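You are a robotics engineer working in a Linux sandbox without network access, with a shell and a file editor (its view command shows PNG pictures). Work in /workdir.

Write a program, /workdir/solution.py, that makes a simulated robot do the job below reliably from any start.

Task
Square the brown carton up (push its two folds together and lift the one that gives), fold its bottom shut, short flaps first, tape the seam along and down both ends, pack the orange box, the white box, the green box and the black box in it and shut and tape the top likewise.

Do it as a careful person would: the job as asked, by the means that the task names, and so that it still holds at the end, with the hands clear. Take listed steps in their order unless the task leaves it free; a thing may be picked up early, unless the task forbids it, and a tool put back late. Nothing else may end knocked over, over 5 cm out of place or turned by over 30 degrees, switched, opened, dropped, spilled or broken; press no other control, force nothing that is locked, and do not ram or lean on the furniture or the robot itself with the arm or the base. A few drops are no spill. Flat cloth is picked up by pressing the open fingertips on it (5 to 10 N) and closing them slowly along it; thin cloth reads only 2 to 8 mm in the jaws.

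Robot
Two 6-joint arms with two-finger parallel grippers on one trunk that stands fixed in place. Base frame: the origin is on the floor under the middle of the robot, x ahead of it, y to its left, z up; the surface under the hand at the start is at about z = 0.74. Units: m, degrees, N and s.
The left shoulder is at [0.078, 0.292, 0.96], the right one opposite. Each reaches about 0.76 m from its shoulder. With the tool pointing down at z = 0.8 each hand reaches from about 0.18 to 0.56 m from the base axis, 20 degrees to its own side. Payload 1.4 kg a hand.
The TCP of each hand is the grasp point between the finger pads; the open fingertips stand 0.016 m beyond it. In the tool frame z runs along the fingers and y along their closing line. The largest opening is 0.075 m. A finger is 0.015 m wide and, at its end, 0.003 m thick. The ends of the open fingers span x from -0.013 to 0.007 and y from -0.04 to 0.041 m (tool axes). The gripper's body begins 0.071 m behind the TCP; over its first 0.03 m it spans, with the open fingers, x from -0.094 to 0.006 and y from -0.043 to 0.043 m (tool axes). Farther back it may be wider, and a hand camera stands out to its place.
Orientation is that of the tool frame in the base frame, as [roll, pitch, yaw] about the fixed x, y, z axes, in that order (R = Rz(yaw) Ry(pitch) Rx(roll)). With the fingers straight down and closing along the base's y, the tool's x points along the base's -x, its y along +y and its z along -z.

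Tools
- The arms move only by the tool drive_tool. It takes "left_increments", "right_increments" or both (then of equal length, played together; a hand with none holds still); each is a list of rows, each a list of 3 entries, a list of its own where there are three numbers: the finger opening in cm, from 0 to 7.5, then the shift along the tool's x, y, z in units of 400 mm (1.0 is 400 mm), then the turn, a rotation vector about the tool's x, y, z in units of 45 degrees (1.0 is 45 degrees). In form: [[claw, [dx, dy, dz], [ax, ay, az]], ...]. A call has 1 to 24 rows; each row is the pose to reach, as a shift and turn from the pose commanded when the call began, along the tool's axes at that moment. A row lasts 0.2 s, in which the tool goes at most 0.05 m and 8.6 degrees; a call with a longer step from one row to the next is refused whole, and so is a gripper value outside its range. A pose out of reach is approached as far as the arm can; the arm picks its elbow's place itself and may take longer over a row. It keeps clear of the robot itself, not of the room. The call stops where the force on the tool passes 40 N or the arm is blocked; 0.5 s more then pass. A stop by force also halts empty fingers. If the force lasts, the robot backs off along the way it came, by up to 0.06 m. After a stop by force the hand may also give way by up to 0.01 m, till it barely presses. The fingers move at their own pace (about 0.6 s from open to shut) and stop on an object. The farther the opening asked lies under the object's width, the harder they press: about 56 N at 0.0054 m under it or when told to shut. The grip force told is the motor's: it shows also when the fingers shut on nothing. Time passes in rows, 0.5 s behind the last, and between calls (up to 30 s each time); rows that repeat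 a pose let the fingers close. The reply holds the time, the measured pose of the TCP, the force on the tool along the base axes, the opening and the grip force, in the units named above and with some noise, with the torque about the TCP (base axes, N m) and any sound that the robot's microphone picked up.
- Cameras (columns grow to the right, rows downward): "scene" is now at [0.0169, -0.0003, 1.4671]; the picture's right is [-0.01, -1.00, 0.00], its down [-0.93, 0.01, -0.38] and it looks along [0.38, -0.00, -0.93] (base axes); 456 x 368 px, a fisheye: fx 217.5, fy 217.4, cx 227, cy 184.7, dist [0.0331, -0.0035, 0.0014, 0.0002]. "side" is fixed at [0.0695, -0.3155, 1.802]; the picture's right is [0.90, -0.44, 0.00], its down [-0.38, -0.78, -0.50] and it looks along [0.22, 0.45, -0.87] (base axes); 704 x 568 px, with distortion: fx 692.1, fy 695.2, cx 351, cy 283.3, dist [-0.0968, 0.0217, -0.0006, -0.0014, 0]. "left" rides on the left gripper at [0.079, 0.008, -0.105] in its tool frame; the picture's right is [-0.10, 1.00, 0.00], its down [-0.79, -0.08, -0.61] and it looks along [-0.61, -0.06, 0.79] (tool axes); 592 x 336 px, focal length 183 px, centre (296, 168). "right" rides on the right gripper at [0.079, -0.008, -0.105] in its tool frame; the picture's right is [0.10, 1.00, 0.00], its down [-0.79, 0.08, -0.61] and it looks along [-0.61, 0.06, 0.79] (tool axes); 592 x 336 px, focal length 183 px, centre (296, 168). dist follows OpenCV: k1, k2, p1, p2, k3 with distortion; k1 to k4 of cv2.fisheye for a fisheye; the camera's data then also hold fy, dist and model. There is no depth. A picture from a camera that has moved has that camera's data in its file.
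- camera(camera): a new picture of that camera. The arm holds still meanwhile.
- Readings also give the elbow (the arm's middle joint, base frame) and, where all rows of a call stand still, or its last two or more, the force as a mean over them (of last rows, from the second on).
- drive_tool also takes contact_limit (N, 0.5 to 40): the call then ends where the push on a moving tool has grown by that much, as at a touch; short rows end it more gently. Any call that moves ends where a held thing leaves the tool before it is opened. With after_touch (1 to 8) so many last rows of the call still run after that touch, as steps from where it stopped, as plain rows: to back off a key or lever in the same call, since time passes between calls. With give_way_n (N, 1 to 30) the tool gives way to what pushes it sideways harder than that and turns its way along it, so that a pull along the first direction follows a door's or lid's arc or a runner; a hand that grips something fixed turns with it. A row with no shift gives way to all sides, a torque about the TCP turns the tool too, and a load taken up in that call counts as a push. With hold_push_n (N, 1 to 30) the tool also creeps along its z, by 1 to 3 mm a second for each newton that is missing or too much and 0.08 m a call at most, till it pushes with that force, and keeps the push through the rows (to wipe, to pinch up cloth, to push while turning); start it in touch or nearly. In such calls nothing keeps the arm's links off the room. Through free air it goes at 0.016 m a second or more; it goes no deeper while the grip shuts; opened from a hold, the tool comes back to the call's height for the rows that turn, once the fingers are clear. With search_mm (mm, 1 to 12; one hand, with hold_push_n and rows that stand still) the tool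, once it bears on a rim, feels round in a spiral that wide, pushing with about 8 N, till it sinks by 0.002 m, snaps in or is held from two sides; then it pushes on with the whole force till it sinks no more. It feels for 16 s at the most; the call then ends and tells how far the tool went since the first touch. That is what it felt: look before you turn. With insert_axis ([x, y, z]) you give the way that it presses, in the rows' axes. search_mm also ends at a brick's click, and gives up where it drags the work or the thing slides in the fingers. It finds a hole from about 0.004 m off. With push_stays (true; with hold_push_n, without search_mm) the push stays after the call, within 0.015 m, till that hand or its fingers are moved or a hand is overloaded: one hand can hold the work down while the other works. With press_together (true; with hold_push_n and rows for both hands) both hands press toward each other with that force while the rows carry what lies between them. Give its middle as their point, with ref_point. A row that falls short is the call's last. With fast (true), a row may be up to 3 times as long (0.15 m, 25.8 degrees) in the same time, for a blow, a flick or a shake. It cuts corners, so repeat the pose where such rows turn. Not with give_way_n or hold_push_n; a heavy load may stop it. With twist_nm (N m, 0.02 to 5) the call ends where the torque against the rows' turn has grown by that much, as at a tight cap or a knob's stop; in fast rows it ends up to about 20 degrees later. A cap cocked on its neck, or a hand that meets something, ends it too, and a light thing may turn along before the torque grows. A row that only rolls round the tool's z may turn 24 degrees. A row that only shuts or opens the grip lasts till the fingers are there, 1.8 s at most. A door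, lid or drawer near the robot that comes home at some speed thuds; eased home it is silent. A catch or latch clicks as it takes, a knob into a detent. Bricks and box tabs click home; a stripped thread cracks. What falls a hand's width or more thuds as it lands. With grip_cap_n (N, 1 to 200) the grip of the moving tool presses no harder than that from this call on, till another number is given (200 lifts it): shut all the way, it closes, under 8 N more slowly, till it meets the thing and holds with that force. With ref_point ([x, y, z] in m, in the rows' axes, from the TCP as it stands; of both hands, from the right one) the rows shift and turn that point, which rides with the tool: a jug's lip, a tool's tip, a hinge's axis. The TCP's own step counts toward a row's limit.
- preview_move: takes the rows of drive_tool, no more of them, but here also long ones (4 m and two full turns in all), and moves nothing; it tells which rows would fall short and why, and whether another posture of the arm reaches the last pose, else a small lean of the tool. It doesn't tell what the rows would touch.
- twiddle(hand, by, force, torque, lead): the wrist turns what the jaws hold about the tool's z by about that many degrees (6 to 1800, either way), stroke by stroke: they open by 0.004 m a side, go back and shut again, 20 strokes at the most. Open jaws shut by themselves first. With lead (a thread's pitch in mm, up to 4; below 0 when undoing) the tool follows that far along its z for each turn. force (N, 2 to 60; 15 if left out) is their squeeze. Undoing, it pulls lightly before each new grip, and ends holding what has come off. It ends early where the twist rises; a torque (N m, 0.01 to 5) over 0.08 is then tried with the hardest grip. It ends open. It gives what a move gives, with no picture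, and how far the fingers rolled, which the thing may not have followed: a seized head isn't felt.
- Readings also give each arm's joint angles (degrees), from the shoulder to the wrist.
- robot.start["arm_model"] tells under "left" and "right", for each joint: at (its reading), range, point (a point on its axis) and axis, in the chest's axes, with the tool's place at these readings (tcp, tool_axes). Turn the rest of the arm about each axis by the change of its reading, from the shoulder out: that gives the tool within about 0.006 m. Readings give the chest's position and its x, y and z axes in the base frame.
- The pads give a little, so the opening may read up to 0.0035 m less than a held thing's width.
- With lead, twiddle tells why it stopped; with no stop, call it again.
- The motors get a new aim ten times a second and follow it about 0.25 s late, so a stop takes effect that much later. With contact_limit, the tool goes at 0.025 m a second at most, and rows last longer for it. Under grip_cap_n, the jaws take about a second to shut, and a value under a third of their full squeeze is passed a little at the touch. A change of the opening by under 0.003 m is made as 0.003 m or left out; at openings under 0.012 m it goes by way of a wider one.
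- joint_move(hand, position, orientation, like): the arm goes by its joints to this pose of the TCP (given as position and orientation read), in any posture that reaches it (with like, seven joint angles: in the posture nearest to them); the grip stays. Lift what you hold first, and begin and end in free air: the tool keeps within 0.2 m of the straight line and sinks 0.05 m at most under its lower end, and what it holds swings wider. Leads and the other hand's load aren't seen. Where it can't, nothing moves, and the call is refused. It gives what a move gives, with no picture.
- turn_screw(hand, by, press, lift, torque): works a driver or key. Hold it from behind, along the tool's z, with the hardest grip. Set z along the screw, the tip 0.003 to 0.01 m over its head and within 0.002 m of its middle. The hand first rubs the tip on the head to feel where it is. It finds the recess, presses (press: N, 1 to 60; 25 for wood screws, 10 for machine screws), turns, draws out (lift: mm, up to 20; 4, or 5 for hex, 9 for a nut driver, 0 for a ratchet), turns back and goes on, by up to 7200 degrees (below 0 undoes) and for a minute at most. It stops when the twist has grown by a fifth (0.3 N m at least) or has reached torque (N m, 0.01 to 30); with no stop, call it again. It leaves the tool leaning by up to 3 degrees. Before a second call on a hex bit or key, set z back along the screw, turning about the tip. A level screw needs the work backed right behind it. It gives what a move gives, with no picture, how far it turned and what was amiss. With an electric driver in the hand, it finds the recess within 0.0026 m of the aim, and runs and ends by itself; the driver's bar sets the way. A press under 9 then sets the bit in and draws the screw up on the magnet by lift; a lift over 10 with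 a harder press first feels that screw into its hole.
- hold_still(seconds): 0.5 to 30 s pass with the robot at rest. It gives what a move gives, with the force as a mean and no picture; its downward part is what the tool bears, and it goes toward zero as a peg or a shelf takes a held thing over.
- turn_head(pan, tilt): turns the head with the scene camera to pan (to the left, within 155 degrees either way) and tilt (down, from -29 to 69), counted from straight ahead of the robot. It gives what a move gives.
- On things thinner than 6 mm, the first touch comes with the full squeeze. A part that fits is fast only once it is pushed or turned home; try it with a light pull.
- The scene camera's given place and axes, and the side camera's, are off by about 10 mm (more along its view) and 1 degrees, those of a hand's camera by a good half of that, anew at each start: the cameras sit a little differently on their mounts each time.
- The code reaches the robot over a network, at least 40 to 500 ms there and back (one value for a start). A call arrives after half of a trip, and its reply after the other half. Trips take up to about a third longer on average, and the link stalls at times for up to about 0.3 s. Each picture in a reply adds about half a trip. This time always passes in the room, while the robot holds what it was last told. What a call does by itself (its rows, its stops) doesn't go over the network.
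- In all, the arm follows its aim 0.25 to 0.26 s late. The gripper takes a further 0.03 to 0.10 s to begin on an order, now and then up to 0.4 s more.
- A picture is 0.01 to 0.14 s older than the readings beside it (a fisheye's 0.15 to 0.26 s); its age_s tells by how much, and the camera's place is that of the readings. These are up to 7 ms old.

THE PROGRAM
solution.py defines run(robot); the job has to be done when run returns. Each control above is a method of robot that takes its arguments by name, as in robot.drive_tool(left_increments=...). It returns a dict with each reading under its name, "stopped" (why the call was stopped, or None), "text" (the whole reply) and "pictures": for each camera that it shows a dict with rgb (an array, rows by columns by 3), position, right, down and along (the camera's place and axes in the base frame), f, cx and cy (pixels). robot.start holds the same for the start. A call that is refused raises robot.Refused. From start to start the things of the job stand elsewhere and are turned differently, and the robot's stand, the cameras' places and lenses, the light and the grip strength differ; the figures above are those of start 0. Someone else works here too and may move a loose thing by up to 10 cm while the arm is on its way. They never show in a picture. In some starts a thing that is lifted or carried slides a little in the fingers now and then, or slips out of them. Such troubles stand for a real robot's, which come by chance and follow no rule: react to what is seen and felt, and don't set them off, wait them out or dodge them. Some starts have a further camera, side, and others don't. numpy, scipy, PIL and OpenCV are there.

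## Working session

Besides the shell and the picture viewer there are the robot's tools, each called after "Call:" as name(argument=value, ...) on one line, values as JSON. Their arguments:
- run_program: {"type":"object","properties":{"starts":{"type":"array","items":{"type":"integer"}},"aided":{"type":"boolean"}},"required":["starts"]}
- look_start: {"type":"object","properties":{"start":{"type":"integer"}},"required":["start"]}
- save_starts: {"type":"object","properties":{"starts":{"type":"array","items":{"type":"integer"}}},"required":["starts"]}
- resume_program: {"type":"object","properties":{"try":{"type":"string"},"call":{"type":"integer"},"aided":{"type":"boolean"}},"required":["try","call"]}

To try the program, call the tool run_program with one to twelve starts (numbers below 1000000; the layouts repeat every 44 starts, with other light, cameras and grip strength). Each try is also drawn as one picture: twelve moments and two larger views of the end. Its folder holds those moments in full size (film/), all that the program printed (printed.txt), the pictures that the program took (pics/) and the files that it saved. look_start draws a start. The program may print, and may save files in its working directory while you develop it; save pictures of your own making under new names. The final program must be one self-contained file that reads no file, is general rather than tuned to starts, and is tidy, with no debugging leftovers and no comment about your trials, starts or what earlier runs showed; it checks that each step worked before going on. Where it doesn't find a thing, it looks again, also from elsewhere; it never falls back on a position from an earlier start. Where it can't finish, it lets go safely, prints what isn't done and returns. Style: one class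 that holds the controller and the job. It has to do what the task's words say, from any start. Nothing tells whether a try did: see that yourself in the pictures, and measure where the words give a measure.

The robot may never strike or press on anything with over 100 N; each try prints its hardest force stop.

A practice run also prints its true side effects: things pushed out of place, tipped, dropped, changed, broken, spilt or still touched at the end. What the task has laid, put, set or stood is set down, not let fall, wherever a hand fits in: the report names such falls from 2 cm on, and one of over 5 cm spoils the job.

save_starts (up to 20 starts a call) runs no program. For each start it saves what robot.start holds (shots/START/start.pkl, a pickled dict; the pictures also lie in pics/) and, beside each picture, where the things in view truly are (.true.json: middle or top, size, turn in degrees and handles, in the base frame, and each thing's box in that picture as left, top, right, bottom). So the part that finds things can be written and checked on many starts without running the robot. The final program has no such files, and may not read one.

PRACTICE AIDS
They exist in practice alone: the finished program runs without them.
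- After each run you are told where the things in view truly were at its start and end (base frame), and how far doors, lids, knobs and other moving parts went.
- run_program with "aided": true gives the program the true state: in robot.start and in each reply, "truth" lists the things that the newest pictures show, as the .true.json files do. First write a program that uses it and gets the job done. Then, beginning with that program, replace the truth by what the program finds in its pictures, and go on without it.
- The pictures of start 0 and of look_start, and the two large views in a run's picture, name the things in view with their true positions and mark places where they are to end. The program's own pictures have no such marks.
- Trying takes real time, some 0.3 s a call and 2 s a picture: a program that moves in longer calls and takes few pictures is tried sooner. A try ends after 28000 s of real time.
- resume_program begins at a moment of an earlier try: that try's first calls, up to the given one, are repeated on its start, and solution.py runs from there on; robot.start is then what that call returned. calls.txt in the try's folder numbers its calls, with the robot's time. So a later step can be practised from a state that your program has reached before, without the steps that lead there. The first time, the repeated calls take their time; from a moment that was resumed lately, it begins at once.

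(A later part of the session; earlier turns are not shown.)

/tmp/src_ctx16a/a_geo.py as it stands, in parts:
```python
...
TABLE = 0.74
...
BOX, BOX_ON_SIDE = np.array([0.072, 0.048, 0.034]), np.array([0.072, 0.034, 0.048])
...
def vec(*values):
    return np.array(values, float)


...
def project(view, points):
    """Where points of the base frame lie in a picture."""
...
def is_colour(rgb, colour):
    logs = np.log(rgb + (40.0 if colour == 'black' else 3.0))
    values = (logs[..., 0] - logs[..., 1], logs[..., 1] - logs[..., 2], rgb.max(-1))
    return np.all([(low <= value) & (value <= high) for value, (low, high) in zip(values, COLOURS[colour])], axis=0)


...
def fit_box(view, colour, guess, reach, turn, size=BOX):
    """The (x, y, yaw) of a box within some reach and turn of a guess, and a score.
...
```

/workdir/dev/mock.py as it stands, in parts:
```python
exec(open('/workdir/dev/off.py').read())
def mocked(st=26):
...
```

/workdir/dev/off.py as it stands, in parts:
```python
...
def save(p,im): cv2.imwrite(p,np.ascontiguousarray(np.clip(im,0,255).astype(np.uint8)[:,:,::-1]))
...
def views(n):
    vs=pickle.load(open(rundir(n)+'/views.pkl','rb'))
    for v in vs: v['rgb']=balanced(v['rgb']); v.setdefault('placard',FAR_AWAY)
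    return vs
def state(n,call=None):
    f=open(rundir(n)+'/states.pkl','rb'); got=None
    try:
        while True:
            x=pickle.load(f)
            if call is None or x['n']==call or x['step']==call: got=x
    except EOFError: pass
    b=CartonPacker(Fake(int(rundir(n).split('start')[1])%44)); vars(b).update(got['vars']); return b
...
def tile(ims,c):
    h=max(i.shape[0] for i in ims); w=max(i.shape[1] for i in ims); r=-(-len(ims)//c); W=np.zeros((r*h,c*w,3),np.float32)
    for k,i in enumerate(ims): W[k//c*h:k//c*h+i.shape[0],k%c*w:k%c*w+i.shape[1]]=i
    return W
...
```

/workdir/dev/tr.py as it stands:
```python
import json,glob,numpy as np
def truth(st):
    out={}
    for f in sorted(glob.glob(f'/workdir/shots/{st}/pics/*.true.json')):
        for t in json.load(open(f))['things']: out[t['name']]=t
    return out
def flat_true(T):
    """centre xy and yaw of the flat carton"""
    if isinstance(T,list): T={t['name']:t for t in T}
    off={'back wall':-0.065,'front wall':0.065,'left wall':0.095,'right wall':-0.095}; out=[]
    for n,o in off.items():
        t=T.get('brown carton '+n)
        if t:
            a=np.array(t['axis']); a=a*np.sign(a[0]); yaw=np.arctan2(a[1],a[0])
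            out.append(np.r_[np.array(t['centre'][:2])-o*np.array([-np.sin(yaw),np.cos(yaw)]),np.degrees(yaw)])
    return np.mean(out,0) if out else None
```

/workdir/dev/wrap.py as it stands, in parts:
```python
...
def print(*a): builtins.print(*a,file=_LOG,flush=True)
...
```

```bash
cd /workdir; sed -n '/MARK tape1/,/#661 FAILED/p' runs/086_start125/log.txt | cut -c1-260 | head -90
```

```text
== MARK tape1 call 380 t=652
   carton [ 0.38  -0.088 19.419 -1.948] 0.91 
   carton [ 0.397 -0.071 20.925 -9.188] 0.47 
   cover 1.00
   carton [ 0.382 -0.088 19.349 -1.692] 0.89 {'upper': (90, 95, 90, 95)}
   confirm [-0.  0.  0.] [68 59]
#396 STOPPED stopped in row 23 (right hand): the force on the tool changed by as much as was asked; the commanded pose now 
   carton [ 0.375 -0.1   10.267  3.194] 0.98 
   carton [  0.388  -0.09   11.65  -10.272] 0.70 
   cover 0.00
== MARK over call 400 t=694
   carton [ 0.375 -0.1   10.234  3.206] 0.98 {'upper': (0, 0, 0, 0)}
   confirm [-0.  0. -0.] [62 61]
   carton [ 0.38  -0.1   20.314  3.493] 1.00 {'upper': (0, 0, 0, 0)}
   pick orange right [10.     0.     0.015  0.019] 0.0461 True
   confirm [-0.  0.  0.] [84 83]
#425 STOPPED stopped in row 7 (right hand): the held thing left the tool; the commanded pose is now the measured one
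#425 FAILED orange | stopped in row 7 (right hand): the held thing left the tool; the commanded pose is now the | play<play<move<stow_box<stow_box<load_box<pack_box
#425  l[0.164 0.53  0.999] F[ 0. -1. -1.] r[ 0.362 -0.192  0.946] F[-2. -1. -1.] backB=90 frontB=90 leftB=96 right wall=88 [0.352, -0.038, 0.787] 22.0 90
   carton [ 0.38  -0.099 20.298  3.32 ] 0.94 {'upper': (0, 0, 0, 0)}
   BRING BACK
   pick orange right [12.     0.     0.032  0.014] 0.0463 True
   carton [ 0.38  -0.099 20.329  3.209] 0.99 {'upper': (0, 0, 0, 0)}
   pick orange right [10.     0.     0.015  0.019] 0.0464 True
   confirm [ 0. -0.  0.] [84 83]
   in carton ('orange', [-59, -16, 0], 6, 0)
   in carton ('orange', [-59, -16, 0], 6, 0)
== MARK orange call 490 t=829
   carton [ 0.362 -0.001 13.926  2.241] 0.77 {'upper': (0, 0, 0, 0)}
   confirm [ 0. -0.  0.] [87 73]
   carton [ 0.38  -0.101 18.726  2.21 ] 0.74 {'upper': (0, 0, 0, 0)}
   pick white right [10.     0.     0.015  0.019] 0.0463 True
   confirm [-0. -0.  1.] [87 63]
   in carton ('white', [9, -35, 4], -1, 0)
== MARK white call 530 t=894
   carton [ 0.4   -0.147 16.962  1.677] 0.73 {'upper': (0, 0, 0, 0)}
   confirm [0. 0. 1.] [54 38]
   carton [ 0.384 -0.099 16.693  3.2  ] 0.80 {'upper': (0, 0, 0, 0)}
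   pick green right [10.     0.     0.015  0.019] 0.0463 True
   confirm [ 0. -0.  0.] [85 69]
   in carton ('white', [2, 8, 4], 3, 0) ('green', [-69, 17, 7], 2, 0)
   in carton ('white', [8, 15, 4], 6, 0) ('green', [-64, 19, 7], 4, 0)
== MARK green call 577 t=969
   carton [ 0.39  -0.099 21.777  3.292] 0.80 {'upper': (0, 0, 0, 0)}
   pick black right [10.     0.     0.015  0.019] 0.0463 True
   confirm [ 0. -0.  0.] [85 68]
   in carton ('white', [3, 15, 4], 1, 0) ('green', [-67, 26, 7], -1, 0) ('black', [-6, 29, 38], 1, 0)
== MARK black call 605 t=1009
   carton [ 0.39  -0.1   21.681  3.224] 0.80 {'upper': (0, 0, 0, 0)}
   carton [ 0.39  -0.1   21.612  3.33 ] 0.65 {'upper': (0, 58, 0, 58)}
   carton [ 0.391 -0.1   21.871  3.326] 0.65 {'upper': (0, 95, 0, 60)}
   confirm [-0. -0.  1.] [64 55]
#615 STOPPED stopped in row 3 (left hand): the force on the tool passed its limit at 42 N (the readings are from after the 
#615 FAILED top | stopped in row 3 (left hand): the force on the tool passed its limit at 42 N (the readings | play<play<move<follow<push_short_flaps<push_short_flaps<fold_top
#615  l[ 0.438 -0.064  0.832] F[-3.  2. 12.] r[ 0.348 -0.138  0.825] F[-1. -2.  3.] backB=90 backT=167 leftB=90 leftT=105 right wall=88 rightB=92 rightT=88 [0.361, -0.039, 0.787] 23.0 90
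   carton [ 0.39  -0.1   21.549  2.933] 0.67 {'upper': (0, 0, 0, 0)}
   carton [ 0.391 -0.1   21.808  2.791] 0.79 {'upper': (0, 58, 0, 58)}
   carton [ 0.391 -0.1   22.052  2.78 ] 0.79 {'upper': (0, 95, 0, 60)}
   confirm [-0. -0.  1.] [77 64]
#639 STOPPED stopped in row 3 (left hand): the force on the tool passed its limit at 43 N (the readings are from after the 
#639 FAILED top | stopped in row 3 (left hand): the force on the tool passed its limit at 43 N (the readings | play<play<move<follow<push_short_flaps<push_short_flaps<fold_top
#639  l[ 0.429 -0.061  0.833] F[ 0.  2. 13.] r[ 0.358 -0.135  0.829] F[ 0. -1.  2.] backB=90 backT=158 leftB=90 leftT=96 right wall=88 rightB=92 rightT=88 [0.361, -0.039, 0.787] 23.0 90
   carton [ 0.39  -0.1   21.532  3.056] 0.68 {'upper': (0, 0, 0, 0)}
   carton [ 0.391 -0.1   21.805  3.026] 0.80 {'upper': (0, 58, 0, 58)}
   carton [ 0.391 -0.1   22.052  2.915] 0.79 {'upper': (0, 95, 0, 60)}
   confirm [-0. -0.  1.] [77 63]
#661 STOPPED stopped in row 3 (left hand): the force on the tool passed its limit at 42 N (the readings are from after the 
#661 FAILED top | stopped in row 3 (left hand): the force on the tool passed its limit at 42 N (the readings | play<play<move<follow<push_short_flaps<push_short_flaps<fold_top
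```

```bash
cd /workdir; cat dev/bh.py; python3 dev/bh.py 86 125 420 620 "orange box" r | cut -c1-200 | head -40; python3 dev/bh.py 86 125 470 620 "brown carton" r | cut -c1-200 | head -30
```

```text
# bh.py run start from to colour : box history
import sys,json,glob,numpy as np
d=glob.glob('/workdir/runs/%03d_start%s'%(int(sys.argv[1]),sys.argv[2]))[0]
for l in open(d+'/calls.jsonl'):
    x=json.loads(l); r=x['r']
    if not int(sys.argv[3])<=x['n']<=int(sys.argv[4]): continue
    T={t['name']:t for t in r.get('truth',[])} if r.get('truth') else {}
    c=T.get(sys.argv[5],{})
    f=lambda h:'%s%s F%s w%.0f'%(h[0],np.round(r[h+'_position'],3).tolist(),np.round(r.get(h+'_mean force',r[h+'_contact_force'])).astype(int).tolist(),r[h+'_grip_width']*1000) if h+'_position' in r and (len(sys.argv)<7 or h[0] in sys.argv[6]) else ''
    print(x['n'],x['name'][:5],f('left'),f('right'),c.get('centre',''),c.get('yaw',''),c.get('tilt',''))
420 drive  r[0.388, -0.56, 0.78] F[0, 0, 2] w66 [0.41, -0.557, 0.757] 0.0 0
421 drive  r[0.389, -0.56, 0.78] F[1, -1, 4] w46 [0.41, -0.555, 0.757] -1.0 0
422 drive  r[0.391, -0.561, 0.844] F[1, 0, -1] w46 [0.412, -0.556, 0.82] -1.0 0
423 drive  r[0.369, -0.293, 0.856] F[0, 0, -1] w46 [0.357, -0.277, 0.836] 110.0 17
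424 camer   [0.357, -0.277, 0.836] 110.0 17
425 drive  r[0.364, -0.189, 0.963] F[-2, -1, -1] w0 [0.348, -0.247, 0.757] 118.0 0
426 drive  r[0.364, -0.189, 0.963] F[-1, 0, -1] w0 [0.348, -0.247, 0.757] 118.0 0
427 drive  r[0.367, -0.19, 0.98] F[0, 1, -1] w0 [0.348, -0.247, 0.757] 118.0 0
428 drive  r[0.367, -0.19, 0.981] F[1, 2, 0] w0 [0.348, -0.247, 0.757] 118.0 0
429 drive  r[0.365, -0.195, 1.001] F[2, 1, 1] w0 [0.348, -0.247, 0.757] 118.0 0
430 drive  r[0.364, -0.195, 1.002] F[2, 1, 1] w0 [0.348, -0.247, 0.757] 118.0 0
431 drive  r[0.364, -0.201, 1.002] F[2, 1, 1] w0 [0.348, -0.247, 0.757] 118.0 0
432 drive  r[0.364, -0.201, 1.002] F[2, 1, 1] w0 [0.348, -0.247, 0.757] 118.0 0
433 drive  r[0.36, -0.209, 1.002] F[1, 1, 2] w0 [0.348, -0.247, 0.757] 118.0 0
434 drive  r[0.361, -0.209, 1.002] F[2, 1, 1] w0 [0.348, -0.247, 0.757] 118.0 0
435 drive  r[0.361, -0.228, 1.002] F[2, 0, 2] w0 [0.348, -0.247, 0.757] 118.0 0
436 joint  r[0.362, -0.228, 1.002] F[3, 1, 0] w0 [0.348, -0.247, 0.757] 118.0 0
437 joint  r[0.362, -0.228, 1.002] F[-1, 0, -1] w0 [0.348, -0.247, 0.757] 118.0 0
438 drive  r[0.171, -0.516, 1.015] F[1, -2, 1] w0 [0.348, -0.247, 0.757] 118.0 0
439 drive  r[0.163, -0.519, 1.014] F[1, -2, 1] w0 [0.348, -0.247, 0.757] 118.0 0
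440 drive  r[0.163, -0.519, 1.014] F[1, -2, 0] w0 [0.348, -0.247, 0.757] 118.0 0
441 camer   [0.348, -0.247, 0.757] 118.0 0
442 camer   [0.348, -0.247, 0.757] 118.0 0
443 camer   [0.348, -0.247, 0.757] 118.0 0
444 drive  r[0.364, -0.318, 0.899] F[0, 0, -1] w66 [0.348, -0.247, 0.757] 118.0 0
445 drive  r[0.368, -0.28, 0.893] F[2, 0, 0] w66 [0.348, -0.247, 0.757] 118.0 0
446 camer   [0.348, -0.247, 0.757] 118.0 0
447 drive  r[0.371, -0.276, 0.825] F[-2, 0, 0] w66 [0.348, -0.247, 0.757] 118.0 0
448 drive  r[0.366, -0.276, 0.8] F[-1, 0, 1] w66 [0.348, -0.247, 0.757] 118.0 0
449 drive  r[0.366, -0.275, 0.798] F[0, 0, 1] w66 [0.348, -0.247, 0.757] 118.0 0
450 drive  r[0.365, -0.275, 0.773] F[0, 0, 1] w66 [0.348, -0.247, 0.757] 118.0 0
451 drive  r[0.364, -0.275, 0.772] F[-2, 0, 2] w46 [0.348, -0.247, 0.757] 118.0 0
452 drive  r[0.374, -0.275, 0.84] F[0, 0, -1] w46 [0.357, -0.246, 0.823] 118.0 1
453 drive  r[0.373, -0.562, 0.848] F[-2, 2, -1] w46 [0.408, -0.556, 0.83] 2.0 1
454 drive  r[0.367, -0.558, 0.81] F[-1, 0, 0] w46 [0.402, -0.551, 0.792] 1.0 1
455 drive  r[0.37, -0.561, 0.785] F[0, 0, 1] w46 [0.406, -0.554, 0.767] 1.0 0
456 drive  r[0.37, -0.562, 0.775] F[-1, 1, 4] w46 [0.405, -0.554, 0.757] 1.0 0
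457 drive  r[0.37, -0.561, 0.776] F[0, 0, 1] w62 [0.405, -0.554, 0.757] 1.0 0
458 drive  r[0.363, -0.563, 0.888] F[1, 0, -2] w62 [0.405, -0.554, 0.757] 1.0 0
459 drive  r[0.166, -0.522, 1.014] F[0, -1, 1] w62 [0.405, -0.554, 0.757] 1.0 0
470 camer   [0.352, -0.038, 0.787] 22.0 90
471 drive  r[0.361, -0.134, 0.962] F[-2, -2, -2] w46 [0.343, -0.007, 0.78] 17.0 59
472 drive  r[0.356, -0.138, 0.851] F[-1, -4, 7] w46 [0.345, 0.055, 0.787] 6.0 90
473 drive  r[0.352, -0.133, 0.835] F[4, -2, 14] w46 [0.345, 0.055, 0.787] 6.0 90
474 drive  r[0.347, -0.138, 0.828] F[0, -3, 6] w46 [0.345, 0.055, 0.787] 6.0 90
475 drive  r[0.347, -0.138, 0.829] F[0, -4, 5] w46 [0.345, 0.055, 0.787] 6.0 90
476 drive  r[0.343, -0.137, 0.808] F[2, -1, 8] w46 [0.345, 0.055, 0.787] 6.0 90
477 drive  r[0.343, -0.136, 0.805] F[0, -2, 8] w46 [0.345, 0.055, 0.787] 6.0 90
478 drive  r[0.343, -0.134, 0.802] F[0, -1, 8] w46 [0.345, 0.055, 0.787] 6.0 90
479 drive  r[0.343, -0.134, 0.801] F[1, -2, 13] w46 [0.345, 0.055, 0.787] 6.0 90
480 drive  r[0.342, -0.135, 0.8] F[3, -1, 19] w46 [0.345, 0.055, 0.787] 6.0 90
481 drive  r[0.342, -0.134, 0.803] F[0, -2, 4] w55 [0.346, 0.055, 0.787] 7.0 90
482 drive  r[0.362, -0.132, 0.929] F[1, 0, -1] w55 [0.349, 0.056, 0.787] 12.0 90
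483 camer   [0.349, 0.056, 0.787] 12.0 90
484 drive  r[0.418, -0.101, 0.963] F[-3, -2, -1] w0 [0.349, 0.056, 0.787] 12.0 90
485 drive  r[0.392, -0.111, 0.833] F[-1, -1, 2] w0 [0.349, 0.056, 0.787] 12.0 90
486 drive  r[0.357, -0.124, 0.791] F[6, -1, 6] w0 [0.338, 0.057, 0.787] 11.0 90
487 drive  r[0.42, -0.099, 0.963] F[-2, -1, 0] w0 [0.339, 0.062, 0.787] 16.0 90
488 camer   [0.339, 0.062, 0.787] 16.0 90
489 drive  r[0.173, -0.518, 1.016] F[0, -1, 1] w0 [0.339, 0.062, 0.787] 16.0 90
490 drive  r[0.164, -0.519, 1.015] F[1, -1, 1] w0 [0.339, 0.062, 0.787] 16.0 90
491 camer   [0.339, 0.062, 0.787] 16.0 90
492 drive  r[0.381, -0.12, 0.953] F[0, 0, 1] w0 [0.339, 0.062, 0.787] 16.0 90
493 drive  r[0.377, -0.101, 0.828] F[0, -1, 0] w0 [0.339, 0.062, 0.787] 16.0 90
494 camer   [0.339, 0.062, 0.787] 16.0 90
495 drive  r[0.373, -0.084, 0.828] F[1, -1, 1] w0 [0.339, 0.062, 0.787] 16.0 90
496 drive  r[0.374, -0.084, 0.826] F[-1, -2, 1] w0 [0.339, 0.062, 0.787] 16.0 90
497 drive  r[0.37, -0.075, 0.827] F[3, -7, 0] w0 [0.34, 0.063, 0.787] 15.0 90
498 drive  r[0.396, -0.176, 0.824] F[0, -6, 3] w0 [0.353, -0.038, 0.787] 20.0 90
499 drive  r[0.409, -0.217, 0.843] F[-1, 0, 0] w0 [0.353, -0.038, 0.787] 20.0 90
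```

```bash
cd /workdir; cat > /tmp/a2.py <<'E'
exec(open('/workdir/dev/off.py').read())
vs=views((86,125))
sel=[v for v in vs if 470<v['n']<615]
print([(v['n'],v['camera']) for v in sel])
ims=[cv2.resize(v['rgb'][60:300,100:360] if v['camera']=='scene' else v['rgb'],(390,360) if v['camera']=='scene' else (390,221)) for v in sel[:16]]
for im,v in zip(ims,sel): cv2.putText(im,str(v['n']),(5,20),0,0.7,(255,255,0),2)
save('/tmp/t.png',tile(ims,4))
E
python3 /tmp/a2.py
```

```text
[(483, 'right'), (488, 'right'), (491, 'scene'), (494, 'scene'), (502, 'scene'), (503, 'scene'), (505, 'right'), (513, 'scene'), (528, 'right'), (531, 'scene'), (534, 'scene'), (544, 'scene'), (545, 'scene'), (547, 'right'), (555, 'scene'), (570, 'right'), (575, 'right'), (578, 'scene'), (579, 'scene'), (581, 'right'), (589, 'scene'), (603, 'right'), (606, 'scene'), (609, 'scene')]
```

View /tmp/t.png

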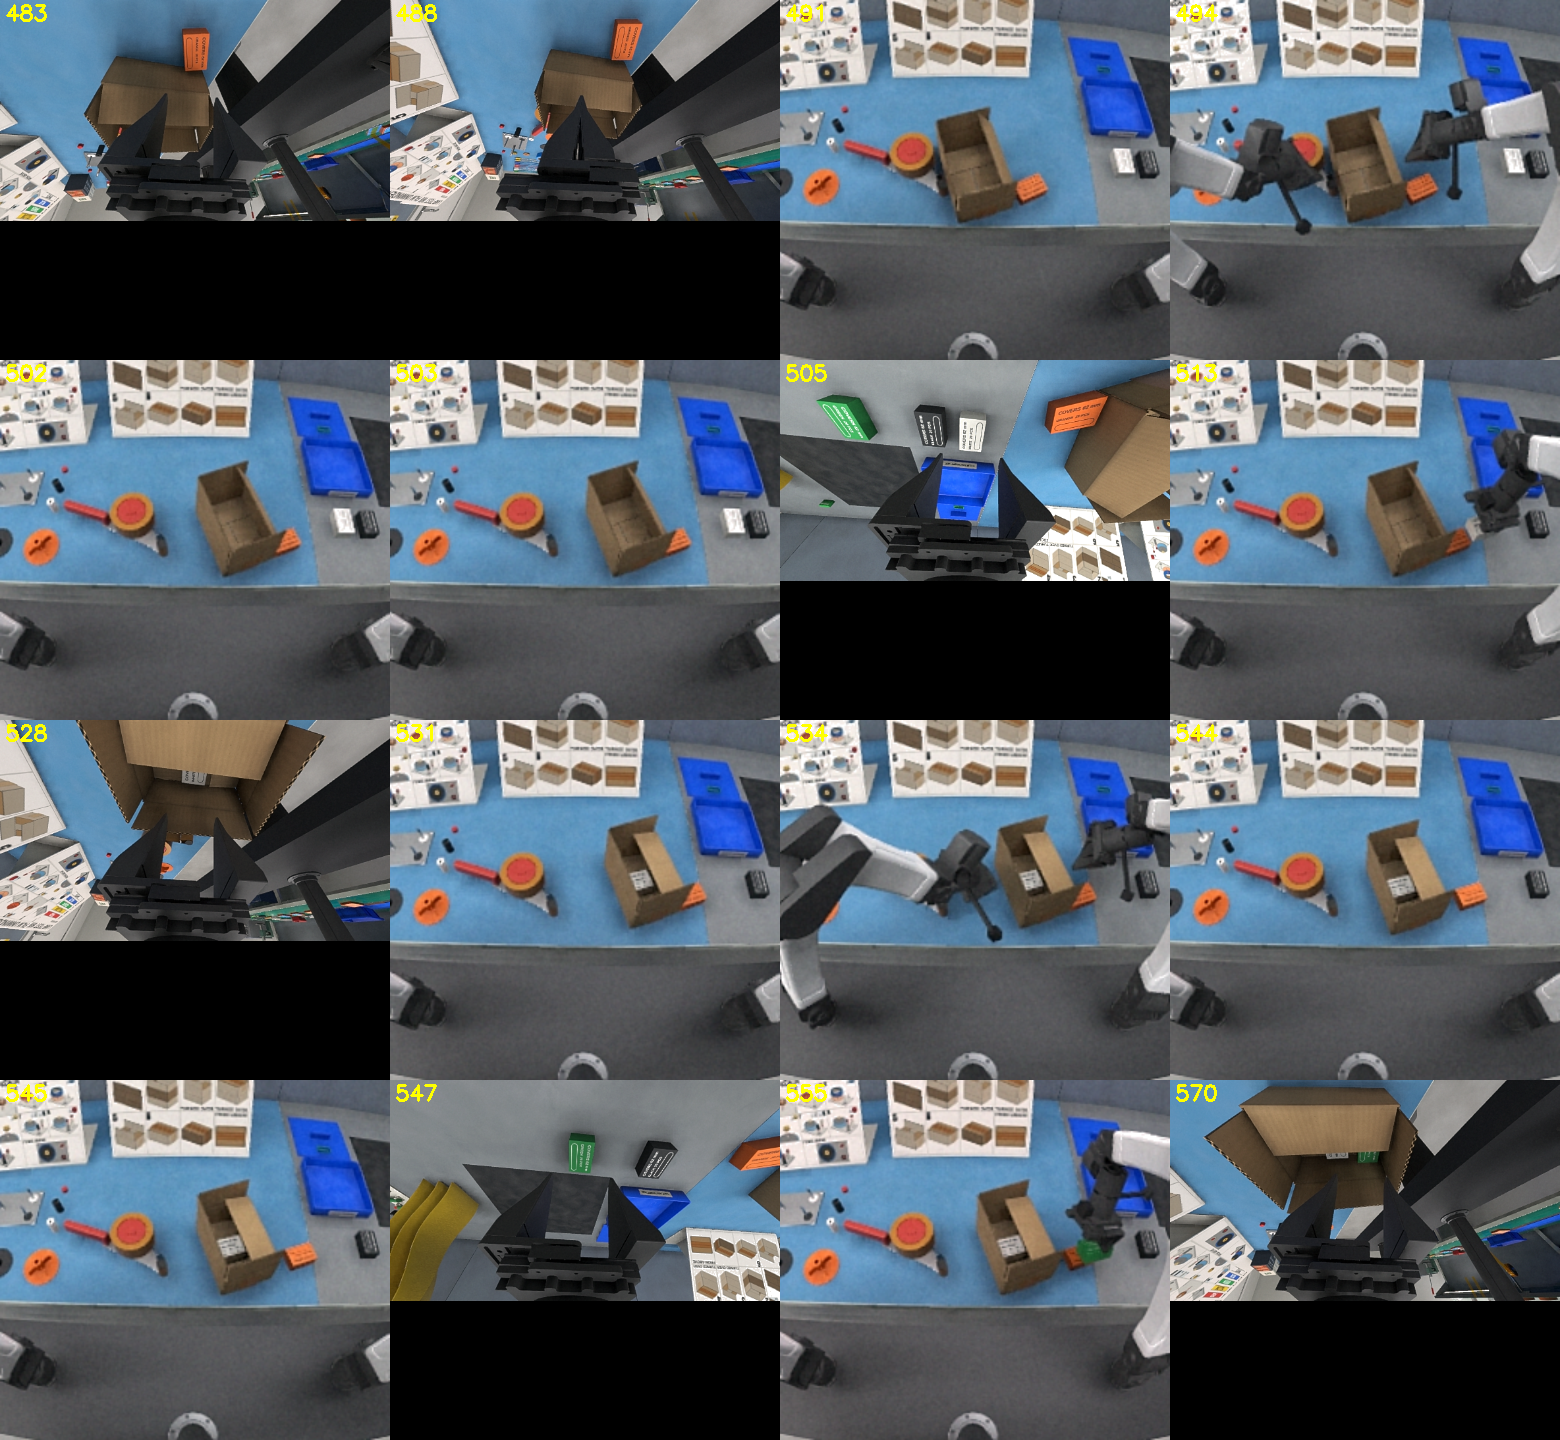

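```bash
cd /workdir; python3 dev/bh.py 86 125 461 474 "orange box" r | cut -c1-200;  python3 dev/bh.py 86 125 512 530 "brown carton" r | cut -c1-200; python3 dev/bh.py 86 125 512 516 "white box" r | cut -c1-200; sed -n '468,474p' runs/086_start125/calls.txt; python3 - <<'E'
import json
for l in open('/workdir/runs/086_start125/calls.jsonl'):
    x=json.loads(l)
    if x['n'] in (469,471,514,515):
        r=x['r']; print(x['n'],{k:v for k,v in r.items() if k.startswith('right') or k in('heard','stopped')}); print([(t['name'][13:],t['now']) for t in r['truth'] if 'now' in t])
E
```

```text
461 camer   [0.405, -0.554, 0.757] 1.0 0
462 drive  r[0.368, -0.558, 0.899] F[-2, 1, 0] w66 [0.405, -0.554, 0.757] 1.0 0
463 camer   [0.405, -0.554, 0.757] 1.0 0
464 drive  r[0.38, -0.555, 0.831] F[-1, 0, 1] w66 [0.405, -0.554, 0.757] 1.0 0
465 drive  r[0.385, -0.56, 0.807] F[-1, 0, 1] w66 [0.405, -0.554, 0.757] 1.0 0
466 drive  r[0.386, -0.56, 0.78] F[-1, 0, 1] w66 [0.405, -0.554, 0.757] 1.0 0
467 drive  r[0.386, -0.56, 0.78] F[-2, 1, 2] w46 [0.405, -0.554, 0.757] 1.0 0
468 drive  r[0.389, -0.56, 0.845] F[1, -1, -2] w46 [0.403, -0.556, 0.81] 1.0 21
469 drive  r[0.37, -0.294, 0.856] F[-2, 0, -1] w46 [0.358, -0.285, 0.826] 116.0 25
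470 camer   [0.358, -0.285, 0.826] 116.0 25
471 drive  r[0.361, -0.134, 0.962] F[-2, -2, -2] w46 [0.352, -0.125, 0.931] 115.0 22
472 drive  r[0.356, -0.138, 0.851] F[-1, -4, 7] w46 [0.344, -0.133, 0.822] 117.0 27
473 drive  r[0.352, -0.133, 0.835] F[4, -2, 14] w46 [0.342, -0.126, 0.806] 116.0 23
474 drive  r[0.347, -0.138, 0.828] F[0, -3, 6] w46 [0.336, -0.132, 0.799] 117.0 25
512 drive  r[0.362, -0.297, 0.856] F[3, -1, -1] w46 [0.353, -0.038, 0.787] 20.0 90
513 camer   [0.353, -0.038, 0.787] 20.0 90
514 drive  r[0.397, -0.122, 0.964] F[-3, -1, -1] w46 [0.353, -0.038, 0.787] 20.0 90
515 drive  r[0.391, -0.118, 0.842] F[-2, 1, 4] w46 [0.353, -0.038, 0.787] 20.0 90
516 drive  r[0.391, -0.114, 0.829] F[-1, 0, 9] w46 [0.357, -0.043, 0.787] 19.0 90
517 drive  r[0.391, -0.113, 0.826] F[-5, -1, 15] w46 [0.358, -0.043, 0.787] 19.0 90
518 drive  r[0.392, -0.113, 0.826] F[-7, -3, 20] w46 [0.358, -0.043, 0.787] 19.0 90
519 drive  r[0.391, -0.114, 0.8] F[0, 1, 3] w46 [0.359, -0.05, 0.787] 20.0 86
520 drive  r[0.392, -0.114, 0.797] F[-3, 0, 3] w46 [0.359, -0.05, 0.787] 20.0 86
521 drive  r[0.392, -0.115, 0.794] F[0, 0, 3] w46 [0.359, -0.05, 0.787] 20.0 86
522 drive  r[0.393, -0.117, 0.792] F[0, -1, 4] w46 [0.359, -0.051, 0.787] 20.0 86
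523 drive  r[0.393, -0.117, 0.788] F[0, -1, 4] w46 [0.359, -0.051, 0.787] 20.0 86
524 drive  r[0.393, -0.118, 0.787] F[-1, -1, 7] w46 [0.359, -0.051, 0.787] 20.0 87
525 drive  r[0.393, -0.118, 0.785] F[-1, -2, 11] w46 [0.36, -0.052, 0.787] 20.0 88
526 drive  r[0.393, -0.116, 0.787] F[0, 0, 0] w55 [0.361, -0.051, 0.787] 20.0 87
527 drive  r[0.396, -0.118, 0.93] F[1, -1, -2] w55 [0.376, -0.083, 0.787] 18.0 90
528 camer   [0.376, -0.083, 0.787] 18.0 90
529 drive  r[0.174, -0.52, 1.014] F[0, -2, 0] w55 [0.376, -0.083, 0.787] 18.0 90
530 drive  r[0.164, -0.52, 1.014] F[1, -1, 1] w55 [0.376, -0.083, 0.787] 18.0 90
512 drive  r[0.362, -0.297, 0.856] F[3, -1, -1] w46 [0.355, -0.279, 0.835] -72.0 1
513 camer   [0.355, -0.279, 0.835] -72.0 1
514 drive  r[0.397, -0.122, 0.964] F[-3, -1, -1] w46 [0.389, -0.106, 0.941] -71.0 0
515 drive  r[0.391, -0.118, 0.842] F[-2, 1, 4] w46 [0.382, -0.1, 0.821] -70.0 2
516 drive  r[0.391, -0.114, 0.829] F[-1, 0, 9] w46 [0.382, -0.096, 0.808] -70.0 3
468 791.9 s drive_tool
469 795.6 s drive_tool
470 795.7 s camera
471 798.1 s drive_tool
472 799.9 s drive_tool
473 800.9 s drive_tool
474 801.8 s drive_tool
469 {'stopped': None, 'right_position': [0.3698, -0.2943, 0.8557], 'right_orientation': [163.6, 10.1, -71.4], 'right_contact_force': [-1.6, -0.2, -0.7], 'right_wrist_torque': [0.04, -0.03, -0.01], 'right_grip_width': 0.0461, 'right_gripper_force': 52.2, 'right_joint angles': [5.8, 28.1, 0.0, 99.6, 70.7, 84.2, -105.2], 'right_elbow': [0.204, -0.2859, 1.193], "right joints allow a turn about the tool's z of": [230.0, -10.0]}
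[('back top flap', 1.3), ('back wall', 92.5), ('left top flap', 1.4), ('left wall', 87.5), ('back bottom flap', 90.3), ('left bottom flap', 96.2), ('right top flap', 0.1), ('right bottom flap', 93.4), ('front bottom flap', 90.4), ('front top flap', 0.9)]
471 {'stopped': None, 'right_position': [0.3607, -0.1336, 0.9621], 'right_orientation': [171.3, 11.1, -68.4], 'right_contact_force': [-2.5, -1.8, -1.7], 'right_wrist_torque': [0.0, -0.04, 0.05], 'right_grip_width': 0.0461, 'right_gripper_force': 52.4, 'right_joint angles': [30.2, 24.0, 0.0, 78.9, 84.3, 77.9, -83.0], 'right_elbow': [0.1699, -0.2361, 1.201], "right joints allow a turn about the tool's z of": [210.0, -30.0]}
[('back top flap', 1.7), ('back wall', 92.5), ('left top flap', 1.4), ('back bottom flap', 90.3), ('left wall', 87.5), ('right top flap', 0.1), ('left bottom flap', 96.2), ('right wall', 87.5), ('front top flap', 0.9), ('right bottom flap', 93.3)]
514 {'stopped': None, 'right_position': [0.3971, -0.1225, 0.9638], 'right_orientation': [-178.5, 10.4, -68.5], 'right_contact_force': [-2.8, -0.9, -1.0], 'right_wrist_torque': [0.0, -0.02, 0.05], 'right_grip_width': 0.0463, 'right_gripper_force': 51.7, 'right_joint angles': [29.8, 22.8, 0.0, 79.7, 74.5, 79.9, -81.3], 'right_elbow': [0.166, -0.2392, 1.2031], "right joints allow a turn about the tool's z of": [210.0, -30.0]}
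[('back top flap', 32.9), ('front top flap', 0.9), ('right top flap', 0.1), ('left top flap', 1.3), ('back wall', 92.5), ('right wall', 87.5), ('left wall', 87.5), ('back bottom flap', 90.0), ('right bottom flap', 93.0), ('left bottom flap', 95.9)]
515 {'stopped': None, 'right_position': [0.3907, -0.1183, 0.842], 'right_orientation': [-179.5, 11.6, -68.7], 'right_contact_force': [-2.3, 1.4, 4.3], 'right_wrist_torque': [-0.05, -0.06, 0.03], 'right_grip_width': 0.0463, 'right_gripper_force': 51.6, 'right_joint angles': [30.3, 28.3, 0.0, 100.1, 49.3, 78.6, -80.8], 'right_elbow': [0.1848, -0.227, 1.192], "right joints allow a turn about the tool's z of": [210.0, -30.0]}
[('back top flap', 138.5), ('back wall', 92.5), ('front top flap', 0.8), ('right top flap', 0.1), ('back bottom flap', 90.0), ('left top flap', 1.3), ('right wall', 87.5), ('right bottom flap', 92.8), ('front bottom flap', 90.3), ('left wall', 87.5)]
```

```bash
cd /workdir; sed -n 250,506p src/a_geo.py
```

```text
def on_end(x, y, yaw, skew=0, upper=ALL_UP):
    """The solids of the carton standing on a short wall, with its open top toward the robot."""
    return carton_solids(vec(x, y, TABLE + LENGTH / 2 + CARD), rot(Z, yaw) @ rot(Y, -90), 90 + skew, upper, SHUT)


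def frame_of(solids, yaw):
    """The (centre, axes) of a carton with some solids."""
    return np.mean(solids[::3], axis=(0, 1)), rot(Z, yaw)


def bounds(solids):
    """The obstacle that takes up the same room as a carton with some solids."""
    yaw = bearing(solids[0][4] - solids[0][0])
    corners = np.concatenate(solids) @ rot(Z, yaw)
    middle = rot(Z, yaw) @ (corners.min(0) + corners.max(0)) / 2
    return (*middle[:2], yaw, corners[:, 2].min()), np.ptp(corners, axis=0)


def rims(x, y, yaw, size):
    """The obstacles that the four walls of an open case make."""
    return [((*(vec(x, y, 0) + rot(Z, yaw + turn) @ X * (size[0] - 0.006) / 2)[:2], yaw + turn, TABLE), vec(0.006, *size[1:]))
            for turn in (0, 90, 180, 270)]


def box_solids(x, y, yaw, base=TABLE, size=BOX):
    """A box's top face and the whole box."""
    return [placed(block(size * (-0.5, -0.5, low), size * (0.5, 0.5, 1)), vec(x, y, base), rot(Z, yaw)) for low in (1, 0)]


def gun_solids(position, axes):
    """The red parts of the tape gun: its handle and the hub of its roll."""
    hub = np.array([vec(0.035, 0.008, 0.025) + rot(Z, angle) @ (0.0365 * X) for angle in range(0, 360, 24)])
    return [placed(solid, position, axes) for solid in (block((-0.152, -0.027, -0.015), (-0.024, -0.007, 0.014)), hub)]


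def gun_lying(x, y, yaw):
    return gun_solids(vec(x, y, TABLE + GUN[2] / 2), rot(Z, yaw))


def gun_overturned(x, y, yaw):
    """The red parts that show when the gun lies on its roll, with the handle where gun_lying has it."""
    hub = np.array([vec(0.055, -0.042, 0.02) + rot(Z, angle) @ (0.0365 * X) for angle in range(204, 340, 22)])
    return [placed(solid, vec(x, y, TABLE + GUN[2] / 2), rot(Z, yaw))
            for solid in (block((-0.132, -0.027, -0.022), (-0.036, -0.007, 0.004)), hub)]


def project(view, points):
    """Where points of the base frame lie in a picture."""
    local = (points - view['position']) @ view['axes']
    if view.get('model') == 'fisheye':
        radius = np.hypot(local[..., 0], local[..., 1]) + 1e-9
        angle = np.arctan2(radius, local[..., 2])
        scale = angle * np.polyval([*view['dist'][::-1], 1], angle ** 2) / radius
    else:
        scale = 1 / np.maximum(local[..., 2], 0.004)
    return local[..., :2] * scale[..., None] * (view['f'], view.get('fy', view['f'])) + (view['cx'], view['cy'])


def sample(image, pixels):
    pixels = pixels.astype(np.float32)
    return cv2.remap(image, pixels[..., 0], pixels[..., 1], cv2.INTER_LINEAR)


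def is_colour(rgb, colour):
    logs = np.log(rgb + (40.0 if colour == 'black' else 3.0))
    values = (logs[..., 0] - logs[..., 1], logs[..., 1] - logs[..., 2], rgb.max(-1))
    return np.all([(low <= value) & (value <= high) for value, (low, high) in zip(values, COLOURS[colour])], axis=0)


def balanced(rgb):
    """A picture with its exposure and colour cast taken out by the look of the bench mat, if that is in it."""
    mat = rgb[is_colour(rgb, 'mat')]
    gain = MAT / np.median(mat, axis=0) if len(mat) > 1500 else 1
    return np.where(rgb.min(-1, keepdims=True) > 236, 255, np.minimum(rgb * gain, 255)).astype(np.float32)


def shadow(view, solids):
    """The mask of the pixels that solids cover."""
    mask = np.zeros(view['rgb'].shape[:2], np.uint8)
    for solid in solids:
        if ((solid - view['position']) @ view['axes'][:, 2]).max() > 0.01:
            hull = cv2.convexHull(np.rint(project(view, solid) * 16).astype(np.int32))
            cv2.fillConvexPoly(mask, hull, 255, shift=4)
    return mask


def unhidden(view, solids):
    """The mask of the pixels that lie well clear of solids."""
    return 255 - cv2.dilate(shadow(view, solids), np.ones((9, 9), np.uint8))


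def outline(view, solids, spacing=4):
    """Points on the unhidden silhouette of solids, as weights on their corners, and the outward normals."""
    corners = np.concatenate(solids)
    weights, tangents, first = [], [], 0
    for solid in solids:
        pixels = project(view, solid).astype(np.float32)
        hull = cv2.convexHull(pixels, returnPoints=False).ravel()
        for i, j in zip(hull, np.roll(hull, -1)):
            count = int(min(np.linalg.norm(pixels[j] - pixels[i]) / spacing, 40))
            for share in (np.arange(count) + 1) / (count + 1):
                weights.append(np.zeros(len(corners)))
                weights[-1][[first + i, first + j]] = 1 - share, share
                tangents.append(solid[j] - solid[i])
        first += len(solid)
    weights, tangents = np.reshape(weights, (-1, len(corners))), np.reshape(tangents, (-1, 3))
    pixels = project(view, weights @ corners)
    normals = (project(view, weights @ corners + 0.01 * tangents) - pixels)[:, ::-1] * (1, -1)
    normals /= np.linalg.norm(normals, axis=1, keepdims=True)
    if not len(pixels):
        return weights, normals
    probes = pixels[:, None] + normals[:, None] * vec(-3, 2, 4)[:, None]
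    keep = (sample(shadow(view, solids), probes)[:, 1:] < 128).all(1) & sample(view['clear'], probes).all(1)
    return weights[keep], normals[keep]


def find_edges(view, pixels, normals, colour, reach):
    """How far along each normal a region of some colour ends; NaN where it doesn't within reach."""
    steps = np.arange(-reach - 4, reach + 4.1, 0.5)
    probes = pixels[:, None] + normals[:, None] * steps[:, None]
    strips = sample(view['rgb'], probes)
    fall = -gaussian_filter1d(strips @ COLOURS[colour][3], 1.6, axis=1, order=1)
    inside = is_colour(strips, colour)
    clear = sample(view['clear'], probes) > 0
    ends = (np.roll(inside, 4, 1) | np.roll(inside, 7, 1)) & ~np.roll(inside, -7, 1) & np.roll(clear, -4, 1)
    peaks = (fall >= np.roll(fall, 1, 1)) & (fall >= np.roll(fall, -1, 1)) & (fall > 2.5) & (np.abs(steps) <= reach)
    score = fall * (ends & peaks) / (1 + (steps / reach) ** 2)
    rows, best = np.arange(len(pixels)), score.argmax(1)
    before, at, after = (fall[rows, best + k] for k in (-1, 0, 1))
    offsets = steps[best] + 0.25 * (after - before) / np.maximum(2 * at - before - after, 1e-6)
    return np.where(score[rows, best] > 0, offsets, np.nan)


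def fit_outline(build, start, spread, colour, reaches, extra=lambda x: ()):
    """Fits the parameters of build(x) -> (solids, views) so that the silhouettes lie on the pictures' edges.

    Spread is how far each parameter may be off its start; extra(x) gives further, weighted residuals.
    Returns the parameters and, for each view, its number of silhouette points and of those on an edge.
    """
    start, spread = np.asarray(start, float), np.asarray(spread, float)
    change = np.zeros(len(start))
    for reach in reaches:
        solids, views = build(start + change * spread)
        marks, counts = [], []
        for view in views:
            weights, normals = outline(view, solids)
            pixels = project(view, weights @ np.concatenate(solids))
            offsets = find_edges(view, pixels, normals, colour, reach) if len(pixels) else np.zeros(0)
            found = ~np.isnan(offsets)
            marks.append((weights[found], normals[found], (pixels + normals * offsets[:, None])[found]))
            counts.append((len(offsets), np.sum(np.abs(offsets[found]) < 1.2)))

        def misses(change):
            x = start + change * spread
            solids, views = build(x)
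            corners = np.concatenate(solids)
            return np.concatenate([np.sum((project(view, weights @ corners) - edges) * normals, axis=1)
                                   for view, (weights, normals, edges) in zip(views, marks)] + [extra(x)])

        miss = misses(change)
        slopes = np.array([(misses(change + 0.01 * e) - miss) / 0.01 for e in np.eye(len(start))]).T
        step, edge_count = np.zeros(len(start)), sum(len(mark[0]) for mark in marks)
        for tolerance in np.geomspace(reach, max(0.5, reach / 8), 5):
            trust = 0.5 / (1 + ((miss + slopes @ step) / tolerance) ** 2)
            trust[edge_count:] = 1
            step = -np.linalg.solve(slopes.T * trust @ slopes + np.eye(len(start)), slopes.T * trust @ miss + change)
        change += step
    return start + change * spread, np.array(counts)


def level_grid(x, y, height, half, cell):
    steps = np.arange(-half, half + 1) * cell
    return np.dstack([*np.meshgrid(x + steps, y + steps, indexing='ij'), np.full((len(steps),) * 2, height)])


def find_placard(view):
    """The obstacle that begins at the foot of the wide white card of instructions, if one stands on the bench."""
    places = level_grid(0.75, 0.05, TABLE, 120, 0.003)
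    white = is_colour(sample(view['rgb'], project(view, places)), 'white')
    _, labels, extents, _ = cv2.connectedComponentsWithStats(white.astype(np.uint8))
    widths = extents[1:, cv2.CC_STAT_WIDTH]
    if widths.max(initial=0) < 60:
        return FAR_AWAY
    card = labels == 1 + widths.argmax()
    foot = places[card.argmax(0), np.arange(len(card))][card.any(0)]
    x, y, _ = foot[foot[:, 0] < np.median(foot[:, 0]) + 0.045].T
    slope, offset = siegelslopes(x, y)
    axes = rot(Z, -np.degrees(np.arctan(slope)))
    middle = vec(offset + slope * y.mean(), y.mean(), 0) + 0.2 * axes[:, 0]
    return (*middle[:2], bearing(axes[:, 0]), TABLE), vec(0.4, np.ptp(y), 0.4)


def search(view, shape, colour, guess, reach, yaws, cell=0.003, core=slice(None)):
    """The (x, y, yaw) near a guess at which the solids shape(x, y, yaw) best match a colour, and a score up to 1.

    The core solids should have the colour, and nothing should have it just outside all the solids.
    """
    corners = np.concatenate(shape(*guess[:2], 0))
    half, play = int(np.linalg.norm(np.ptp(corners, axis=0)) / 1.5 / cell) + 8, int(reach / cell)
    places = level_grid(*guess[:2], np.concatenate(shape(*guess[:2], 0)[core])[:, 2].mean(), half + play, cell)
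    pixels = project(view, places)
    votes = np.where(is_colour(sample(view['rgb'], pixels), colour), 1, -1) * (sample(view['clear'], pixels) > 0)
    found = []
    for yaw in yaws:
        solids = shape(*guess[:2], yaw)
        inside, whole = (sample(shadow(view, part), pixels[play:-play, play:-play]) // 128
                         for part in (solids[core], solids))
        rim = cv2.dilate(whole, np.ones((7, 7))) - whole
        pattern = inside / max(inside.sum(), 1) - rim / max(rim.sum(), 1)
        scores = cv2.matchTemplate(votes.astype(np.float32), pattern.astype(np.float32) / 2, cv2.TM_CCORR)
        scores[covers(view['placard'], places[half:-half, half:-half], 0.02)] = -1
        row, column = np.unravel_index(scores.argmax(), scores.shape)
        found.append((scores.max(), *places[row + half, column + half, :2], yaw))
    score, *pose = max(found)
    return vec(*pose), score


def locate(view, shape, colour, guess, reach, turn, core=slice(None)):
    """A coarse search within some reach and turn of a guess, and then a fine one."""
    guess = search(view, shape, colour, guess, reach, guess[2] + np.arange(-turn, turn + 1, 10), 0.004, core)[0]
    return search(view, shape, colour, guess, 0.015, guess[2] + np.arange(-14, 15, 2), 0.0015, core)


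def fit_box(view, colour, guess, reach, turn, size=BOX):
    """The (x, y, yaw) of a box within some reach and turn of a guess, and a score.

    The print is filtered out first. The white box stands out by its top only. It and the black one are
    tried at several exposures: that parts the black one from its shadow, and a hand's picture may be unbalanced.
    """
    shape = functools.partial(box_solids, base=guess[3], size=size)
    plain = cv2.morphologyEx(view['rgb'], cv2.MORPH_CLOSE if colour == 'white' else cv2.MORPH_OPEN,
                             np.ones((7, 7) if view['camera'] in HANDS else (3, 3)))
    gains = {'black': (1, 1.25, 1.5), 'white': (1, 0.85, 1.2) if view['camera'] in HANDS else (1,)}
    views = [dict(view, rgb=plain * gain) for gain in gains.get(colour, (1,))]
    cores = [slice(1)] * (colour == 'white') + [slice(2)] * (colour != 'white' or size is not BOX)
    rough, score, view, core = max(((*locate(view, shape, colour, guess, reach, turn, core), view, core)
                                    for view in views for core in cores), key=lambda found: found[1])
    return fit_outline(lambda x: (shape(*x)[core], [view]), rough, (0.01, 0.01, 20), colour, (3, 2, 2, 1.5))[0], score


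def fit_carton(view, shape, guess, reach, turn):
    """The (x, y, yaw, skew) near a guess of the carton whose solids are shape(x, y, yaw, skew), and a score up to 1."""
    rough, cover = search(view, shape, 'brown', guess, reach, guess[2] + np.arange(-turn, turn + 1, 3))
    place, [(points, matched)] = fit_outline(lambda x: (shape(*x), [view]), (*rough, 0), (0.02, 0.02, 5, 4), 'brown',
                                             (7, 5, 3, 2))
    return place, matched / max(points, 20) * (cover > 0.5)


def tape_cover(view, carton, spots):
    """The share of some (x, z) in the seam's plane at which the carton is more orange than to either side."""
    points = np.array([[(x, y, z) for y in (-0.044, -0.01, 0.01, 0.044)] for x, z in spots])
    rgb = sample(cv2.blur(view['rgb'], (3, 3)), project(view, placed(points, *carton)))
    tint = np.log((rgb[..., 0] + 3) / (rgb[..., 2] + 3))
    return np.mean(tint[:, 1:3].min(1) > np.maximum(tint[:, ::3].max(1), 0.3) + 0.13)
```

```bash
cd /workdir; cat > /tmp/a2.py <<'E'
exec(open('/workdir/dev/off.py').read())
vs=views((86,99))
sel=[v for v in vs if 33<v['n']<60 and v['camera']=='scene']
print([(v['n'],v['camera']) for v in sel])
v=sel[1]
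b=state((86,99),'stock')
print(fit_box(v,'orange',vec(0.48,-0.03,0,TABLE),0.32,90,BOX), fit_box(v,'orange',vec(0.459,-0.178,0,TABLE),0.05,90,BOX))
px=project(v,vec((0.459,-0.178,0.774)))[0] if 0 else project(v,np.array([[0.459,-0.178,0.774]]))[0]
print(px, v['rgb'][int(px[1])-4:int(px[1])+5:2,int(px[0])-4:int(px[0])+5:2].reshape(-1,3).round())
im=cv2.resize(v['rgb'][60:300,60:400],None,fx=3,fy=3,interpolation=cv2.INTER_CUBIC)
m=cv2.resize(is_colour(v['rgb'],'orange').astype(np.float32)[60:300,60:400],None,fx=3,fy=3,interpolation=cv2.INTER_NEAREST)
save('/tmp/t.png',tile([im,np.dstack([m*255]*3)],1))
E
python3 /tmp/a2.py
```

```text
[(34, 'scene'), (35, 'scene'), (36, 'scene'), (37, 'scene'), (38, 'scene'), (39, 'scene'), (40, 'scene'), (58, 'scene')]
(array([  0.5185,   0.2813, -41.5476]), np.float32(0.45849928)) (array([ 0.4479, -0.1808, 17.5156]), np.float32(0.44528753))
[273.8915 157.637 ] [[145. 143. 144.]
 [171. 146. 125.]
 [180. 136. 100.]
 [179. 131.  91.]
 [169. 151. 144.]
 [178. 130.  89.]
 [189. 145.  94.]
 [189. 139.  89.]
 [189. 141.  90.]
 [174. 133.  97.]
 [182. 124.  78.]
 [189. 143.  94.]
 [184. 127.  78.]
 [186. 130.  82.]
 [189. 145.  97.]
 [189. 147. 101.]
 [182. 124.  77.]
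 [189. 136.  89.]
 [189. 133.  85.]
 [189. 141.  92.]
 [183. 121.  81.]
 [172. 112.  69.]
 [188. 133.  86.]
 [186. 130.  81.]
 [188. 132.  83.]]
```

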